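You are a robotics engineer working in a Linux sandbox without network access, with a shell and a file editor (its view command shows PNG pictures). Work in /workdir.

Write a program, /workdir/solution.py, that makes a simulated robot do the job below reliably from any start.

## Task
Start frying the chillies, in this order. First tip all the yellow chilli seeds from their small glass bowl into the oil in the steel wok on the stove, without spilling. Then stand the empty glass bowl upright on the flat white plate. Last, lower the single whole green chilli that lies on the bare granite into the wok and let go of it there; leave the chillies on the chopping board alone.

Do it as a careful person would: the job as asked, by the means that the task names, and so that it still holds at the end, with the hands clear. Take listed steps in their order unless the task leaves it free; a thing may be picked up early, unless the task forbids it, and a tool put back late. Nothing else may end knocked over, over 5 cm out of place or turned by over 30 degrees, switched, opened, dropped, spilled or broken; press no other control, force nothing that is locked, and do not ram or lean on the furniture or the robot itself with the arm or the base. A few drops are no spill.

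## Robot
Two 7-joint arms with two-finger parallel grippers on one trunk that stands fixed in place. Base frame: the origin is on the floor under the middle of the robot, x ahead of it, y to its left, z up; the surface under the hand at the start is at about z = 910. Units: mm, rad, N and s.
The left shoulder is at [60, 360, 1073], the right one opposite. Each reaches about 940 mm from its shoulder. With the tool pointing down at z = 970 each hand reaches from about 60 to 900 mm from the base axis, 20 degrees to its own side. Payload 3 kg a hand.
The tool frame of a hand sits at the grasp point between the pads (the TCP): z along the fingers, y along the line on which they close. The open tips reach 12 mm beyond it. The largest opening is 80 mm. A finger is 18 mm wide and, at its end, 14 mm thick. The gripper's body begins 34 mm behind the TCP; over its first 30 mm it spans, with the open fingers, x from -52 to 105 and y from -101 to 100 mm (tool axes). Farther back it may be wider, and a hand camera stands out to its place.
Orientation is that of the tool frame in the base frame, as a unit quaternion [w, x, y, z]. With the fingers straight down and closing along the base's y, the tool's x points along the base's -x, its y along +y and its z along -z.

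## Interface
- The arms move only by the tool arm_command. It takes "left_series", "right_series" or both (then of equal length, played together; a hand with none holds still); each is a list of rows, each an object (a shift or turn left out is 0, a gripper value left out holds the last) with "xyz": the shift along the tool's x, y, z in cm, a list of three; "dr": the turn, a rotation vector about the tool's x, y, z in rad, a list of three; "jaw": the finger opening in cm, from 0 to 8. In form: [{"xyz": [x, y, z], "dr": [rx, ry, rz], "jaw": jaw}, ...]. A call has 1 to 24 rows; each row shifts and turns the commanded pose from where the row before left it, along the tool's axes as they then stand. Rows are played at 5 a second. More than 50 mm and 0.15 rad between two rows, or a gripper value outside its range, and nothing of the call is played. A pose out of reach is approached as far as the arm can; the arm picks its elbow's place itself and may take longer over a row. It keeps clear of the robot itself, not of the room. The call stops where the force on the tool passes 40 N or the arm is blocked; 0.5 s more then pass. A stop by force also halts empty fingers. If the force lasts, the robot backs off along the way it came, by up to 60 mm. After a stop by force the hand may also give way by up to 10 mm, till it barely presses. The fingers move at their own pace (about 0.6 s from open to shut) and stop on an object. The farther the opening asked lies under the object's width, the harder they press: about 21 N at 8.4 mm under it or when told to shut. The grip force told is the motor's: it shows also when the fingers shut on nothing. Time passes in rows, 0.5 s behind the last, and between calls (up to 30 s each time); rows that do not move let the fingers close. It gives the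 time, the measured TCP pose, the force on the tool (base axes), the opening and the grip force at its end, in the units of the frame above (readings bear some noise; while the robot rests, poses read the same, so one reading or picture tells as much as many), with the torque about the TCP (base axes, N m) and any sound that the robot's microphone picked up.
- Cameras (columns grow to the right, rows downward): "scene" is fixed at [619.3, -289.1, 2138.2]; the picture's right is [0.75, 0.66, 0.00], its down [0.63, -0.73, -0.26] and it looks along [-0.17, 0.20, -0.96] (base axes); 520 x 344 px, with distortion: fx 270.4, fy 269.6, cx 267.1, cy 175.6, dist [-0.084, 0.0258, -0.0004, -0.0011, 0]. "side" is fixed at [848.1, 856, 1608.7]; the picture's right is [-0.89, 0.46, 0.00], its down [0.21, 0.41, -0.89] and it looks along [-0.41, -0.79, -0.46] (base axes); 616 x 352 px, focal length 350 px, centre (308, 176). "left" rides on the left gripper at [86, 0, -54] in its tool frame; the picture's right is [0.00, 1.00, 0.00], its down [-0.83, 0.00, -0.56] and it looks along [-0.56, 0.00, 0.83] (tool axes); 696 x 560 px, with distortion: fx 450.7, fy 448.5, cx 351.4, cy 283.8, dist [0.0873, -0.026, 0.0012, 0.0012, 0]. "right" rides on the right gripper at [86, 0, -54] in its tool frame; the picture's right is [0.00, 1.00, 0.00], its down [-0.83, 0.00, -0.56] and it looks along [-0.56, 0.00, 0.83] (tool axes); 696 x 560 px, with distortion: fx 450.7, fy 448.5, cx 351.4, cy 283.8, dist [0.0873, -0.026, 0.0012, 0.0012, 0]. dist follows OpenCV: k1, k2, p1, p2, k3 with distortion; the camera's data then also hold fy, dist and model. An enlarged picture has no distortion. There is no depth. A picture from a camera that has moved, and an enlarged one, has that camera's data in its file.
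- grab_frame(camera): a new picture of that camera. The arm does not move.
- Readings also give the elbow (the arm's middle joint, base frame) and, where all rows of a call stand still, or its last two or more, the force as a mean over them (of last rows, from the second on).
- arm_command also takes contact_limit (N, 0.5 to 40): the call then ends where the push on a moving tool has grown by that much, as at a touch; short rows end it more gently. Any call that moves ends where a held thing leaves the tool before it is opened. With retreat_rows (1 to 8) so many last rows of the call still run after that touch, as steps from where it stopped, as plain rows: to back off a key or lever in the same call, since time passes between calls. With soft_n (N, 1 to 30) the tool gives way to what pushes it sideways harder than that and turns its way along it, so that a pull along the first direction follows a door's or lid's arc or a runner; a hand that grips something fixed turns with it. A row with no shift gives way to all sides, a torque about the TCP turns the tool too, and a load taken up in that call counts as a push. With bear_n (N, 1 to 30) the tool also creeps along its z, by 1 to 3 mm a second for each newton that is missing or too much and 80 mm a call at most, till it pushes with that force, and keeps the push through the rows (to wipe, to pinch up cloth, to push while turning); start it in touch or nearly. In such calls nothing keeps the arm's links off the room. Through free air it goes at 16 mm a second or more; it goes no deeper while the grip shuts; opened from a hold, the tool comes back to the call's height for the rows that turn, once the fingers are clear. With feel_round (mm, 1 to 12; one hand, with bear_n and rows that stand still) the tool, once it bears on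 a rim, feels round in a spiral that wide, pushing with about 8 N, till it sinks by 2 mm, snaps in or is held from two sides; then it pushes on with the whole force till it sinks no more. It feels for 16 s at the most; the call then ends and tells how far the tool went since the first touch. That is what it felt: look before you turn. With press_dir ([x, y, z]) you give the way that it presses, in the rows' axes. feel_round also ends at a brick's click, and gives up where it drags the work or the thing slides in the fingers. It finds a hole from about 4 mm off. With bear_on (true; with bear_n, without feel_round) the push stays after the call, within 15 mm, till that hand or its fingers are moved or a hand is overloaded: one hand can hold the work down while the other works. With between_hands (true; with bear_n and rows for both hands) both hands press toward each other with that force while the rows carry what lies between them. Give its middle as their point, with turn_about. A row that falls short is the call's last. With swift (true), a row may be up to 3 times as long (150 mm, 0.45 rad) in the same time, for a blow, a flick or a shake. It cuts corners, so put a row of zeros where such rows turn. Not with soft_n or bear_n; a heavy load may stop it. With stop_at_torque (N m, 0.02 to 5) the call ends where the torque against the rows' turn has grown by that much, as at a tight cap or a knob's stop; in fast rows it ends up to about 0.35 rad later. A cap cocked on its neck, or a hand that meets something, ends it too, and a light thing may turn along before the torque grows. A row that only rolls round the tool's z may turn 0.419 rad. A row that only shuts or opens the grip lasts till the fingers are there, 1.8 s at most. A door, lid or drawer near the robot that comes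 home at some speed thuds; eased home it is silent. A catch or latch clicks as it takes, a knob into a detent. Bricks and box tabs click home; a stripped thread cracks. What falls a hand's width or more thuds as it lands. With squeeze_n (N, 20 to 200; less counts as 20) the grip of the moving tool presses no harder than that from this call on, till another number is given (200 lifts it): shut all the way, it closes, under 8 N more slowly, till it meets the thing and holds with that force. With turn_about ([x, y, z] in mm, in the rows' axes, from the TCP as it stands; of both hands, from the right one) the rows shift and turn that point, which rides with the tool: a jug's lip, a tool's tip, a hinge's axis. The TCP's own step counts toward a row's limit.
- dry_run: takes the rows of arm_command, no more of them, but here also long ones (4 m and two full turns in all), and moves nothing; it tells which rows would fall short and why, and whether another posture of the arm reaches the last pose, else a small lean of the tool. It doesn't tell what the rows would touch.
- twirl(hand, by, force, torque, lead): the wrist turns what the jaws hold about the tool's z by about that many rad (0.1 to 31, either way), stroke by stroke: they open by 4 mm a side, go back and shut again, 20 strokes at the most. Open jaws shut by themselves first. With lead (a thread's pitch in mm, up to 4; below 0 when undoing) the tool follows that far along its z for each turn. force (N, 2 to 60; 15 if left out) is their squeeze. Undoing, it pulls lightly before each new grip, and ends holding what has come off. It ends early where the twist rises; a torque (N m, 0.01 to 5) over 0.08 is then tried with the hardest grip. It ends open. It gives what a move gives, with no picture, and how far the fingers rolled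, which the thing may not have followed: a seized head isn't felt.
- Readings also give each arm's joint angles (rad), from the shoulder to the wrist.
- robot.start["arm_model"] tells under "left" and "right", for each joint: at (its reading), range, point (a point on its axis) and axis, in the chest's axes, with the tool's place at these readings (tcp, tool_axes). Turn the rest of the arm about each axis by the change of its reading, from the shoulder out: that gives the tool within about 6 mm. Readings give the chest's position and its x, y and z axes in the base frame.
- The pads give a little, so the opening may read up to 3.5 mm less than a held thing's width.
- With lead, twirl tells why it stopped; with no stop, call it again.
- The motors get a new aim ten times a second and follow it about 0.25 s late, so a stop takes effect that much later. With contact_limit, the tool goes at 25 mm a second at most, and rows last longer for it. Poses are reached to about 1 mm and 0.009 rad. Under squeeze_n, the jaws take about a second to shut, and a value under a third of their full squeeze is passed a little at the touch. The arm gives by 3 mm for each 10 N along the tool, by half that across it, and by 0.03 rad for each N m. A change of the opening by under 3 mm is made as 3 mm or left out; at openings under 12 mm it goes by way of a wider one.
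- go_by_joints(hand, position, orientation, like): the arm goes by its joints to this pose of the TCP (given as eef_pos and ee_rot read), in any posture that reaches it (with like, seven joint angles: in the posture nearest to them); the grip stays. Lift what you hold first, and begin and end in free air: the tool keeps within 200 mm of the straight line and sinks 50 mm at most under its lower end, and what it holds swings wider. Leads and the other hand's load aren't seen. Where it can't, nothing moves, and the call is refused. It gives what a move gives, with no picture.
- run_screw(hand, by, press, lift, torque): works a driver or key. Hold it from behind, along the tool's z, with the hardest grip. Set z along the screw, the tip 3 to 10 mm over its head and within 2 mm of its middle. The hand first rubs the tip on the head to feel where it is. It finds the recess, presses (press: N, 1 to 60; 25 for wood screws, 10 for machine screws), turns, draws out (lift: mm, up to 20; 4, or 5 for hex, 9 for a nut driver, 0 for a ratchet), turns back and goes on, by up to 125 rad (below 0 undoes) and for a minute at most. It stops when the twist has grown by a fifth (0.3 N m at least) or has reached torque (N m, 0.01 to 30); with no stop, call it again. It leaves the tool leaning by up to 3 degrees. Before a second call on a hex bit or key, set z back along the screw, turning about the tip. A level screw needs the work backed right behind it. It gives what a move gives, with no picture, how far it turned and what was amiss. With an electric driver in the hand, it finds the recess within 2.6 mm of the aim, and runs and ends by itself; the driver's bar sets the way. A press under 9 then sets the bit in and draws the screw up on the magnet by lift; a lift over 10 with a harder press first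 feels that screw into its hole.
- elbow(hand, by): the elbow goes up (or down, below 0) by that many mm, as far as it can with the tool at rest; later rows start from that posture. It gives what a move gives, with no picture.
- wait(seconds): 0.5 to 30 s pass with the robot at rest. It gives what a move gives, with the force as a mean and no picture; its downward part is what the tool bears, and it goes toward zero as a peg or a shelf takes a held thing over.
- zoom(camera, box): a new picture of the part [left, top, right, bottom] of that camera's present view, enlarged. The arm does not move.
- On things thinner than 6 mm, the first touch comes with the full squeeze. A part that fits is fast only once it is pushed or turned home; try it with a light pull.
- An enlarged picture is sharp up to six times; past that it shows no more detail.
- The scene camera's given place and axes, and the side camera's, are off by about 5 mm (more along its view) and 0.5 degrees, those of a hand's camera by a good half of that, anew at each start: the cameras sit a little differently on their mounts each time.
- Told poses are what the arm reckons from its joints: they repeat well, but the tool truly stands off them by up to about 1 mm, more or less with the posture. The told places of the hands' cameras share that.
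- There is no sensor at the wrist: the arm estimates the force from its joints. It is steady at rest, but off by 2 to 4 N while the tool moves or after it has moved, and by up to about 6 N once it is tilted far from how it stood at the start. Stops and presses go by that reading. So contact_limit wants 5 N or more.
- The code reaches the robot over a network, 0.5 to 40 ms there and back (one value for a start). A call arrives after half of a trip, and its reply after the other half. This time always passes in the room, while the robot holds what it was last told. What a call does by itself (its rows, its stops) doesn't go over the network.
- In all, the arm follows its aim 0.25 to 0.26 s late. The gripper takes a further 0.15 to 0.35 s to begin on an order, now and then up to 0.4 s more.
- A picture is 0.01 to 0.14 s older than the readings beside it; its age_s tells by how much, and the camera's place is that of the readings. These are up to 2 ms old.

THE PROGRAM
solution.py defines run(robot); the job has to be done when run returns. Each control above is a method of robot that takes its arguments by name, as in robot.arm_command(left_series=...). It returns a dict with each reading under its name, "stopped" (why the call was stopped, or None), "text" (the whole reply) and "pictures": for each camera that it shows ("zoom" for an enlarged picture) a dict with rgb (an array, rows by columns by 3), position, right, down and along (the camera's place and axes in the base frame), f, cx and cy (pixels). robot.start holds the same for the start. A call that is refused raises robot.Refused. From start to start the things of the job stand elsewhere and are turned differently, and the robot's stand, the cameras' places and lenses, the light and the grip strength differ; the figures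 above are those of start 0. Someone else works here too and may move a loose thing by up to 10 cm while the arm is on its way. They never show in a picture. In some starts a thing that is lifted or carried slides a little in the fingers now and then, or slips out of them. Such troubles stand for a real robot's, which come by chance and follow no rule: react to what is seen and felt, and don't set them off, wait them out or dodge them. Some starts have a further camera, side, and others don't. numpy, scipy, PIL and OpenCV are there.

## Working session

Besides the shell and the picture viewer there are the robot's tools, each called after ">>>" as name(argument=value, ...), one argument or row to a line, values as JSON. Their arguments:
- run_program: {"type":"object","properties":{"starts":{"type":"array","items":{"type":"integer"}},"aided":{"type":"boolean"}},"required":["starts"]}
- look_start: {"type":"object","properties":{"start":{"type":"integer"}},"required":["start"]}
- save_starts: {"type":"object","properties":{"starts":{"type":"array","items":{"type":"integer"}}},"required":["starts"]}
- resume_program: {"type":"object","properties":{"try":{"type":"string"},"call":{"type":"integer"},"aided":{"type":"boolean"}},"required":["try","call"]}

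Start 0 reads:
t: 0.0
left_eef_pos: [295.9, 159.0, 1466.6]
left_ee_rot: [0.0, 0.0, 1.0, 0.0]
left_contact_force: [0.0, 0.0, 0.0]
left_torque: [0.0, 0.0, 0.0]
left_gripper_width: 80.2
left_gripper_force: 0.1
left_joint angles: [0.279, -0.445, 0.234, 1.415, 0.12, 2.159, 0.557]
left_elbow: [-6.0, 359.1, 1392.9]
right_eef_pos: [435.3, -214.4, 1393.2]
right_ee_rot: [-0.003, 0.001, 1.0, 0.001]
right_contact_force: [0.0, 0.0, 0.0]
right_torque: [0.0, 0.0, 0.0]
right_gripper_width: 80.2
right_gripper_force: 0.1
right_joint angles: [0.143, -0.326, 0.162, 1.564, 0.058, 1.904, 0.318]
right_elbow: [34.1, -349.9, 1398.0]
chest position: [-0.0, -0.2, 1073.0]
chest axes: [[1.0, -0.0002, 0.0], [0.0002, 1.0, 0.0], [0.0, 0.0, 1.0]]
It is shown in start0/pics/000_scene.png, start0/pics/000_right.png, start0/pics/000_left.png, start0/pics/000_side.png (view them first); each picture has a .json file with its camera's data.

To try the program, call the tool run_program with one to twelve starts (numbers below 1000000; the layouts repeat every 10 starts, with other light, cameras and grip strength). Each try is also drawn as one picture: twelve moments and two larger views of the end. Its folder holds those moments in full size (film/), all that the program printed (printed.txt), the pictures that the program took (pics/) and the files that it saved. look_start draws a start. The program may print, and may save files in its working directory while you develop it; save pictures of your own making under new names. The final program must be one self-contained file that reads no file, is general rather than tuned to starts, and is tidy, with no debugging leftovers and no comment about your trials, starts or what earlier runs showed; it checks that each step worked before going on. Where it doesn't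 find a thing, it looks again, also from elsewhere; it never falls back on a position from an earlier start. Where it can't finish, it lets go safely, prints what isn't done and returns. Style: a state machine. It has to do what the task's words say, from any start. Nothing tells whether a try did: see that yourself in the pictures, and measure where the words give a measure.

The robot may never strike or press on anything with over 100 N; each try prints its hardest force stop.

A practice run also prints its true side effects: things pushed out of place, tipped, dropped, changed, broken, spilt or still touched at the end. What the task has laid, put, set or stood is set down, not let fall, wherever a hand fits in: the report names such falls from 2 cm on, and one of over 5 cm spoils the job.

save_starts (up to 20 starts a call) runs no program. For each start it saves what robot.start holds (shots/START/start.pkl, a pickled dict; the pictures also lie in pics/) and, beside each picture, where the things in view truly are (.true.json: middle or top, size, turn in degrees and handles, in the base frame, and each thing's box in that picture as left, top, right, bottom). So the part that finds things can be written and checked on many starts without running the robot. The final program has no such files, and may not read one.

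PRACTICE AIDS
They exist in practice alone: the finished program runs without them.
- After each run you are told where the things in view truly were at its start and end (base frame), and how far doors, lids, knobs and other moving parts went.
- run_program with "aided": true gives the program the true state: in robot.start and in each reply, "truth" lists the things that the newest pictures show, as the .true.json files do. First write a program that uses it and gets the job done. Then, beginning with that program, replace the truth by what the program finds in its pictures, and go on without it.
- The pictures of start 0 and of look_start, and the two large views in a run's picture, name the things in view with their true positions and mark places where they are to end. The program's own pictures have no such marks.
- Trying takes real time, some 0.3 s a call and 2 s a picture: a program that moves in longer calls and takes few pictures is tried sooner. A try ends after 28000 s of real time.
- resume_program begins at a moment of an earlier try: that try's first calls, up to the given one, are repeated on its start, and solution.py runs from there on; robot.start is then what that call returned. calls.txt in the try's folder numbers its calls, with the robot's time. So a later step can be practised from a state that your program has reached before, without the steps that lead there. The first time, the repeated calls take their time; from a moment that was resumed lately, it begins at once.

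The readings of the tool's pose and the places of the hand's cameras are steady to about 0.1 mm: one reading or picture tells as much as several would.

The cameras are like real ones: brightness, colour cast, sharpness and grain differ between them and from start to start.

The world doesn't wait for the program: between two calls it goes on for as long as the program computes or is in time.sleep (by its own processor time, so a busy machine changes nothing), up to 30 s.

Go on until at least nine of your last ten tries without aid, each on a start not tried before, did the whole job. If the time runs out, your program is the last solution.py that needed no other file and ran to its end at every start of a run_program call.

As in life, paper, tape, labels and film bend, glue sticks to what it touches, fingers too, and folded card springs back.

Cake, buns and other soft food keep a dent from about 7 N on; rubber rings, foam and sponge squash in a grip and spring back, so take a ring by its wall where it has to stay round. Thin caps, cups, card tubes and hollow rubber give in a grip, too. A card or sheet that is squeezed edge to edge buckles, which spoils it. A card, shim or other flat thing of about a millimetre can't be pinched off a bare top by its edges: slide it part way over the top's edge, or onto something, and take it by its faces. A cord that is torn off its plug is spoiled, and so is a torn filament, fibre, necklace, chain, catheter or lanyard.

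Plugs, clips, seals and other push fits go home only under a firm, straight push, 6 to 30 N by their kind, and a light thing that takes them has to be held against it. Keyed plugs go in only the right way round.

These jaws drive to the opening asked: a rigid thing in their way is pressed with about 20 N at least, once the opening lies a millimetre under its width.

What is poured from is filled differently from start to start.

```bash
cd /workdir; ls -laR . | head -60; cat start0/pics/*.json; nproc; free -g; python3 -c "import cv2,scipy,numpy;print(cv2.__version__,scipy.__version__,numpy.__version__)"
```

```text
.:
total 16
drwxr-xr-x  4 agent agent 4096 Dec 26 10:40 .
drwxr-xr-x 22 root  root  4096 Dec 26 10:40 ..
drwxr-xr-x  2 agent agent 4096 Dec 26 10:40 pics
drwxr-xr-x  3 agent agent 4096 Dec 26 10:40 start0

./pics:
total 8
drwxr-xr-x 2 agent agent 4096 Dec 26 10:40 .
drwxr-xr-x 4 agent agent 4096 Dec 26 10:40 ..

./start0:
total 12
drwxr-xr-x 3 agent agent 4096 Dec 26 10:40 .
drwxr-xr-x 4 agent agent 4096 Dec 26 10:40 ..
drwxr-xr-x 2 agent agent 4096 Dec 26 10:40 pics

./start0/pics:
total 1876
drwxr-xr-x 2 agent agent   4096 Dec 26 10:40 .
drwxr-xr-x 3 agent agent   4096 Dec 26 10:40 ..
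-rw-r--r-- 1 agent agent    272 Jan  1  1970 000_left.json
-rw-r--r-- 1 agent agent 516453 Jan  1  1970 000_left.png
-rw-r--r-- 1 agent agent    269 Jan  1  1970 000_right.json
-rw-r--r-- 1 agent agent 657924 Jan  1  1970 000_right.png
-rw-r--r-- 1 agent agent    272 Jan  1  1970 000_scene.json
-rw-r--r-- 1 agent agent 317214 Jan  1  1970 000_scene.png
-rw-r--r-- 1 agent agent    196 Jan  1  1970 000_side.json
-rw-r--r-- 1 agent agent 396702 Jan  1  1970 000_side.png
{"position": [209.8, 159.3, 1520.2], "right": [0.0005, 1.0, -0.0002], "down": [0.8281, -0.0002, 0.5606], "along": [0.5606, -0.0004, -0.8281], "f": 450.7, "cx": 351.4, "cy": 283.8, "fy": 448.5, "dist": [0.0873, -0.026, 0.0012, 0.0012, 0], "model": "radial", "age_s": 0.078}{"position": [348.8, -214.1, 1447.5], "right": [0.0013, 1.0, 0.0008], "down": [0.8302, -0.0015, 0.5576], "along": [0.5576, -0.0, -0.8302], "f": 450.7, "cx": 351.4, "cy": 283.8, "fy": 448.5, "dist": [0.0873, -0.026, 0.0012, 0.0012, 0], "model": "radial", "age_s": 0.074}{"position": [619.3, -289.1, 2138.2], "right": [0.753, 0.658, 0.0], "down": [0.6349, -0.7265, -0.2628], "along": [-0.173, 0.1979, -0.9648], "f": 270.4, "cx": 267.1, "cy": 175.6, "fy": 269.6, "dist": [-0.084, 0.0258, -0.0004, -0.0011, 0], "model": "radial", "age_s": 0.097}{"position": [848.1, 856.0, 1608.7], "right": [-0.8874, 0.4609, 0.0], "down": [0.2131, 0.4102, -0.8867], "along": [-0.4087, -0.7869, -0.4623], "f": 350.3, "cx": 308.0, "cy": 176.0, "age_s": 0.076}2
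               total        used        free      shared  buff/cache   available
Mem:               3           0           3           0           0           3
Swap:              0           0           0
4.12.0 1.16.1 2.3.5
```

View /workdir/start0/pics/000_scene.png

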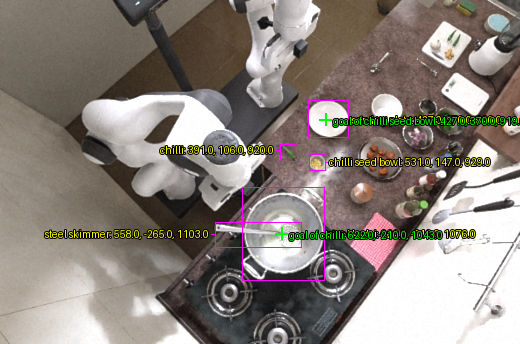

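View /workdir/start0/pics/000_right.png

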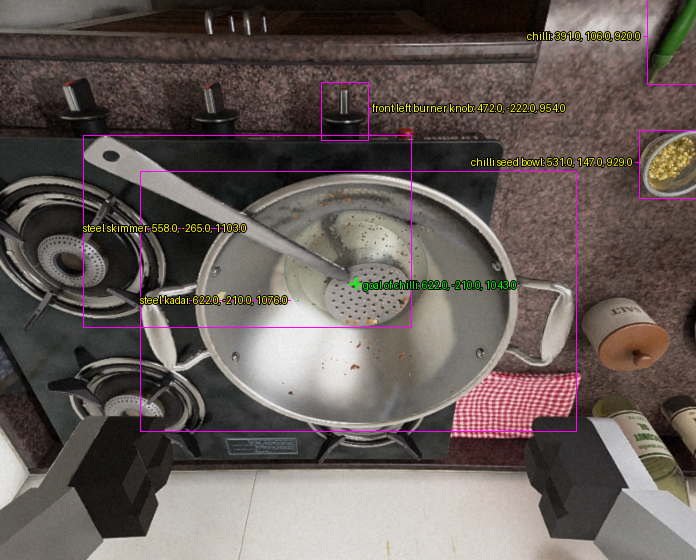

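View /workdir/start0/pics/000_left.png

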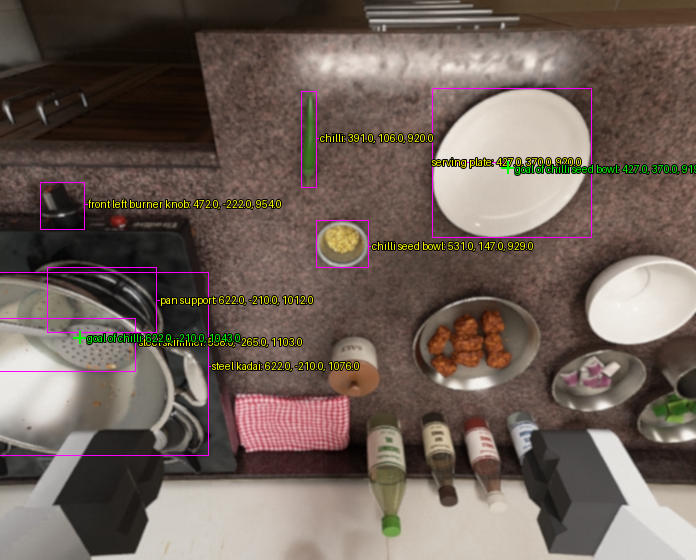

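View /workdir/start0/pics/000_side.png

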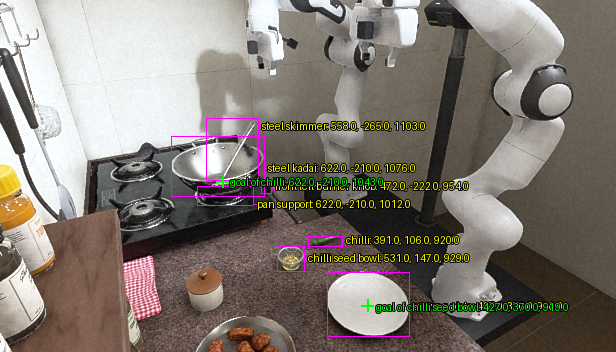

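>>> save_starts(
  starts=[0,1,2,3,4,5,6,7,8,9,10,11,12,13,14,15,16,17,18,19],
)

```text
shots/0: start.pkl, pics/000_scene.true.json, pics/000_right.true.json, pics/000_left.true.json, pics/000_side.true.json
shots/1: start.pkl, pics/000_scene.true.json, pics/000_right.true.json, pics/000_left.true.json, pics/000_side.true.json
shots/2: start.pkl, pics/000_scene.true.json, pics/000_right.true.json, pics/000_left.true.json, pics/000_side.true.json
shots/3: start.pkl, pics/000_scene.true.json, pics/000_right.true.json, pics/000_left.true.json, pics/000_side.true.json
shots/4: start.pkl, pics/000_scene.true.json, pics/000_right.true.json, pics/000_left.true.json, pics/000_side.true.json
shots/5: start.pkl, pics/000_scene.true.json, pics/000_right.true.json, pics/000_left.true.json, pics/000_side.true.json
shots/6: start.pkl, pics/000_scene.true.json, pics/000_right.true.json, pics/000_left.true.json, pics/000_side.true.json
shots/7: start.pkl, pics/000_scene.true.json, pics/000_right.true.json, pics/000_left.true.json, pics/000_side.true.json
shots/8: start.pkl, pics/000_scene.true.json, pics/000_right.true.json, pics/000_left.true.json, pics/000_side.true.json
shots/9: start.pkl, pics/000_scene.true.json, pics/000_right.true.json, pics/000_left.true.json, pics/000_side.true.json
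shots/10: start.pkl, pics/000_scene.true.json, pics/000_right.true.json, pics/000_left.true.json, pics/000_side.true.json
shots/11: start.pkl, pics/000_scene.true.json, pics/000_right.true.json, pics/000_left.true.json, pics/000_side.true.json
shots/12: start.pkl, pics/000_scene.true.json, pics/000_right.true.json, pics/000_left.true.json, pics/000_side.true.json
shots/13: start.pkl, pics/000_scene.true.json, pics/000_right.true.json, pics/000_left.true.json, pics/000_side.true.json
shots/14: start.pkl, pics/000_scene.true.json, pics/000_right.true.json, pics/000_left.true.json, pics/000_side.true.json
shots/15: start.pkl, pics/000_scene.true.json, pics/000_right.true.json, pics/000_left.true.json, pics/000_side.true.json
shots/16: start.pkl, pics/000_scene.true.json, pics/000_right.true.json, pics/000_left.true.json, pics/000_side.true.json
shots/17: start.pkl, pics/000_scene.true.json, pics/000_right.true.json, pics/000_left.true.json, pics/000_side.true.json
shots/18: start.pkl, pics/000_scene.true.json, pics/000_right.true.json, pics/000_left.true.json, pics/000_side.true.json
shots/19: start.pkl, pics/000_scene.true.json, pics/000_right.true.json, pics/000_left.true.json, pics/000_side.true.json
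```

```bash
cd /workdir; ls shots/0 shots/0/pics; cat shots/0/pics/000_scene.true.json; echo; cat shots/0/pics/000_right.true.json; echo; python3 -c "
import pickle
s=pickle.load(open('shots/0/start.pkl','rb'))
for k,v in s.items():
    if k=='pictures':
        for c,p in v.items(): print(c,{a:(b if a!='rgb' else b.shape) for a,b in p.items()})
    else: print(k,v)
"
```

```text
shots/0:
pics
start.pkl

shots/0/pics:
000_left.json
000_left.png
000_left.true.json
000_right.json
000_right.png
000_right.true.json
000_scene.json
000_scene.png
000_scene.true.json
000_side.json
000_side.png
000_side.true.json
{"time_s": 0.0, "things": [{"name": "chilli seed bowl", "centre": [531.0, 147.0, 929.0], "size": [73.0, 71.0, 39.0], "yaw": -128.0, "tilt": 0, "foot_top_z": [910.0, 949.0], "box": [309, 154, 325, 170]}, {"name": "steel kadai", "centre": [622.0, -210.0, 1076.0], "size": [385.0, 298.0, 110.0], "yaw": -89.0, "tilt": 0, "foot_top_z": [1021.0, 1131.0], "handles": [[626.0, -392.0, 1124.0], [618.0, -29.0, 1124.0]], "box": [242, 187, 324, 280]}, {"name": "serving plate", "centre": [427.0, 370.0, 920.0], "size": [200.0, 197.0, 20.0], "yaw": 91.0, "tilt": 0, "foot_top_z": [910.0, 930.0], "box": [308, 100, 348, 137]}, {"name": "chilli", "centre": [391.0, 106.0, 920.0], "size": [123.0, 18.0, 20.0], "yaw": -5.0, "tilt": 0, "foot_top_z": [910.0, 930.0], "box": [280, 144, 297, 161]}, {"name": "steel skimmer", "centre": [558.0, -265.0, 1103.0], "size": [341.0, 97.0, 105.0], "yaw": -142.0, "tilt": 10, "foot_top_z": [1022.0, 1185.0], "handles": [[482.0, -324.0, 1146.0]], "box": [215, 222, 301, 247]}, {"name": "pan support", "centre": [622.0, -210.0, 1012.0], "size": [226.0, 226.0, 39.0], "yaw": -43.0, "tilt": 0, "foot_top_z": [993.0, 1032.0]}, {"name": "front left burner knob", "centre":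 [472.0, -222.0, 954.0], "handles": [[453.0, -222.0, 954.0]], "moves": "turns", "axis": [-1.0, 0.0, 0.0], "pivot": [475.0, -222.0, 954.0], "now": 0.0, "shut_open": [0.0, 170.0]}]}
{"time_s": 0.0, "things": [{"name": "chilli seed bowl", "centre": [531.0, 147.0, 929.0], "size": [73.0, 71.0, 39.0], "yaw": -128.0, "tilt": 0, "foot_top_z": [910.0, 949.0], "box": [639, 130, 714, 198]}, {"name": "steel kadai", "centre": [622.0, -210.0, 1076.0], "size": [385.0, 298.0, 110.0], "yaw": -89.0, "tilt": 0, "foot_top_z": [1021.0, 1131.0], "handles": [[626.0, -392.0, 1124.0], [618.0, -29.0, 1124.0]], "box": [140, 171, 576, 431]}, {"name": "serving plate", "centre": [427.0, 370.0, 920.0], "size": [200.0, 197.0, 20.0], "yaw": 91.0, "tilt": 0, "foot_top_z": [910.0, 930.0]}, {"name": "chilli", "centre": [391.0, 106.0, 920.0], "size": [123.0, 18.0, 20.0], "yaw": -5.0, "tilt": 0, "foot_top_z": [910.0, 930.0], "box": [647, -9, 705, 84]}, {"name": "steel skimmer", "centre": [558.0, -265.0, 1103.0], "size": [341.0, 97.0, 105.0], "yaw": -142.0, "tilt": 10, "foot_top_z": [1022.0, 1185.0], "handles": [[482.0, -324.0, 1146.0]], "box": [83, 135, 411, 327]}, {"name": "pan support", "centre": [622.0, -210.0, 1012.0], "size": [226.0, 226.0, 39.0], "yaw": -43.0, "tilt": 0, "foot_top_z": [993.0, 1032.0]}, {"name": "front left burner knob", "centre": [472.0, -222.0, 954.0], "handles": [[453.0, -222.0, 954.0]], "moves": "turns", "axis": [-1.0, 0.0, 0.0], "pivot": [475.0, -222.0, 954.0], "now": 0.0, "shut_open": [0.0, 170.0], "box": [321, 82, 368, 140]}]}
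stopped None
text t: 0.0
left_eef_pos: [295.9, 159.0, 1466.6]
left_ee_rot: [0.0, 0.0, 1.0, 0.0]
left_contact_force: [0.0, 0.0, 0.0]
left_torque: [0.0, 0.0, 0.0]
left_gripper_width: 80.2
left_gripper_force: 0.1
left_joint angles: [0.279, -0.445, 0.234, 1.415, 0.12, 2.159, 0.557]
left_elbow: [-6.0, 359.1, 1392.9]
right_eef_pos: [435.3, -214.4, 1393.2]
right_ee_rot: [-0.003, 0.001, 1.0, 0.001]
right_contact_force: [0.0, 0.0, 0.0]
right_torque: [0.0, 0.0, 0.0]
right_gripper_width: 80.2
right_gripper_force: 0.1
right_joint angles: [0.143, -0.326, 0.162, 1.564, 0.058, 1.904, 0.318]
right_elbow: [34.1, -349.9, 1398.0]
chest position: [-0.0, -0.2, 1073.0]
chest axes: [[1.0, -0.0002, 0.0], [0.0002, 1.0, 0.0], [0.0, 0.0, 1.0]]
t 0.0
left_eef_pos [295.9, 159.0, 1466.6]
left_ee_rot [0.0, 0.0, 1.0, 0.0]
left_contact_force [0.0, 0.0, 0.0]
left_torque [0.0, 0.0, 0.0]
left_gripper_width 80.2
left_gripper_force 0.1
left_joint angles [0.279, -0.445, 0.234, 1.415, 0.12, 2.159, 0.557]
left_elbow [-6.0, 359.1, 1392.9]
right_eef_pos [435.3, -214.4, 1393.2]
right_ee_rot [-0.003, 0.001, 1.0, 0.001]
right_contact_force [0.0, 0.0, 0.0]
right_torque [0.0, 0.0, 0.0]
right_gripper_width 80.2
right_gripper_force 0.1
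right_joint angles [0.143, -0.326, 0.162, 1.564, 0.058, 1.904, 0.318]
right_elbow [34.1, -349.9, 1398.0]
chest position [-0.0, -0.2, 1073.0]
chest axes [[1.0, -0.0002, 0.0], [0.0002, 1.0, 0.0], [0.0, 0.0, 1.0]]
scene {'position': array([ 619.3, -289.1, 2138.2]), 'right': array([0.753, 0.658, 0.   ]), 'down': array([ 0.6349, -0.7265, -0.2628]), 'along': array([-0.173 ,  0.1979, -0.9648]), 'f': 270.4, 'cx': 267.1, 'cy': 175.6, 'fy': 269.6, 'dist': array([-0.084 ,  0.0258, -0.0004, -0.0011,  0.    ]), 'model': 'radial', 'age_s': 0.097, 'rgb': (344, 520, 3)}
right {'position': array([ 348.8, -214.1, 1447.5]), 'right': array([1.3e-03, 1.0e+00, 8.0e-04]), 'down': array([ 0.8302, -0.0015,  0.5576]), 'along': array([ 0.5576, -0.    , -0.8302]), 'f': 450.7, 'cx': 351.4, 'cy': 283.8, 'fy': 448.5, 'dist': array([ 0.0873, -0.026 ,  0.0012,  0.0012,  0.    ]), 'model': 'radial', 'age_s': 0.074, 'rgb': (560, 696, 3)}
left {'position': array([ 209.8,  159.3, 1520.2]), 'right': array([ 5.e-04,  1.e+00, -2.e-04]), 'down': array([ 8.281e-01, -2.000e-04,  5.606e-01]), 'along': array([ 5.606e-01, -4.000e-04, -8.281e-01]), 'f': 450.7, 'cx': 351.4, 'cy': 283.8, 'fy': 448.5, 'dist': array([ 0.0873, -0.026 ,  0.0012,  0.0012,  0.    ]), 'model': 'radial', 'age_s': 0.078, 'rgb': (560, 696, 3)}
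side {'position': array([ 848.1,  856. , 1608.7]), 'right': array([-0.8874,  0.4609,  0.    ]), 'down': array([ 0.2131,  0.4102, -0.8867]), 'along': array([-0.4087, -0.7869, -0.4623]), 'f': 350.3, 'cx': 308.0, 'cy': 176.0, 'age_s': 0.076, 'rgb': (352, 616, 3)}
arm_model {'left': {'at': [0.27855, -0.44488, 0.23405, 1.41476, 0.1206, 2.1581, 0.55728], 'range': [[-2.86234, 2.86234], [-1.72788, 1.72788], [-2.86234, 2.86234], [0.10472, 3.03687], [-2.86234, 2.86234], [-0.57596, 3.12414], [-3.64774, 2.07694]], 'point': [[60.0, 360.0, 0.0], [60.0, 360.0, 0.0], [-70.7, 397.4, 285.2], [-6.3, 359.1, 319.8], [221.3, 205.6, 600.6], [221.3, 205.6, 600.6], [295.9, 159.0, 493.6]], 'axis': [[0.0, 0.0, -1.0], [0.275, 0.9615, 0.0], [0.4137, -0.1183, -0.9027], [0.4687, 0.8777, 0.0998], [-0.7067, 0.4404, -0.5538], [0.5291, 0.8486, -0.0004], [0.0006, 0.0001, 1.0]], 'slides': [False, False, False, False, False, False, False], 'tcp': [295.8, 159.0, 393.6], 'tool_axes': [[-1.0, 0.0002, 0.0006], [0.0002, 1.0, -0.0001], [-0.0006, -0.0001, -1.0]]}, 'right': {'at': [0.14242, -0.32707, 0.16301, 1.56347, 0.0576, 1.90485, 0.31713], 'range': [[-2.86234, 2.86234], [-1.72788, 1.72788], [-2.86234, 2.86234], [0.10472, 3.03687], [-2.86234, 2.86234], [-0.57596, 3.12414], [-3.64774, 2.07694]], 'point': [[60.0, -360.0, 0.0], [60.0, -360.0, 0.0], [-40.5, -374.4, 299.2], [33.9, -350.2, 325.4], [352.5, -241.7, 527.8], [352.5, -241.7, 527.8], [435.7, -214.3, 420.4]], 'axis': [[0.0, 0.0, 1.0], [-0.1419, 0.9899, 0.0], [-0.3181, -0.0456, 0.947], [-0.2922, 0.9549, -0.0521], [0.8995, 0.2929, 0.3241], [-0.3104, 0.9506, 0.0023], [-0.0045, 0.001, -1.0]], 'slides': [False, False, False, False, False, False, False], 'tcp': [435.3, -214.2, 320.4], 'tool_axes': [[-1.0, 0.0014, 0.0045], [0.0014, 1.0, 0.001], [-0.0045, 0.001, -1.0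]]}}
```

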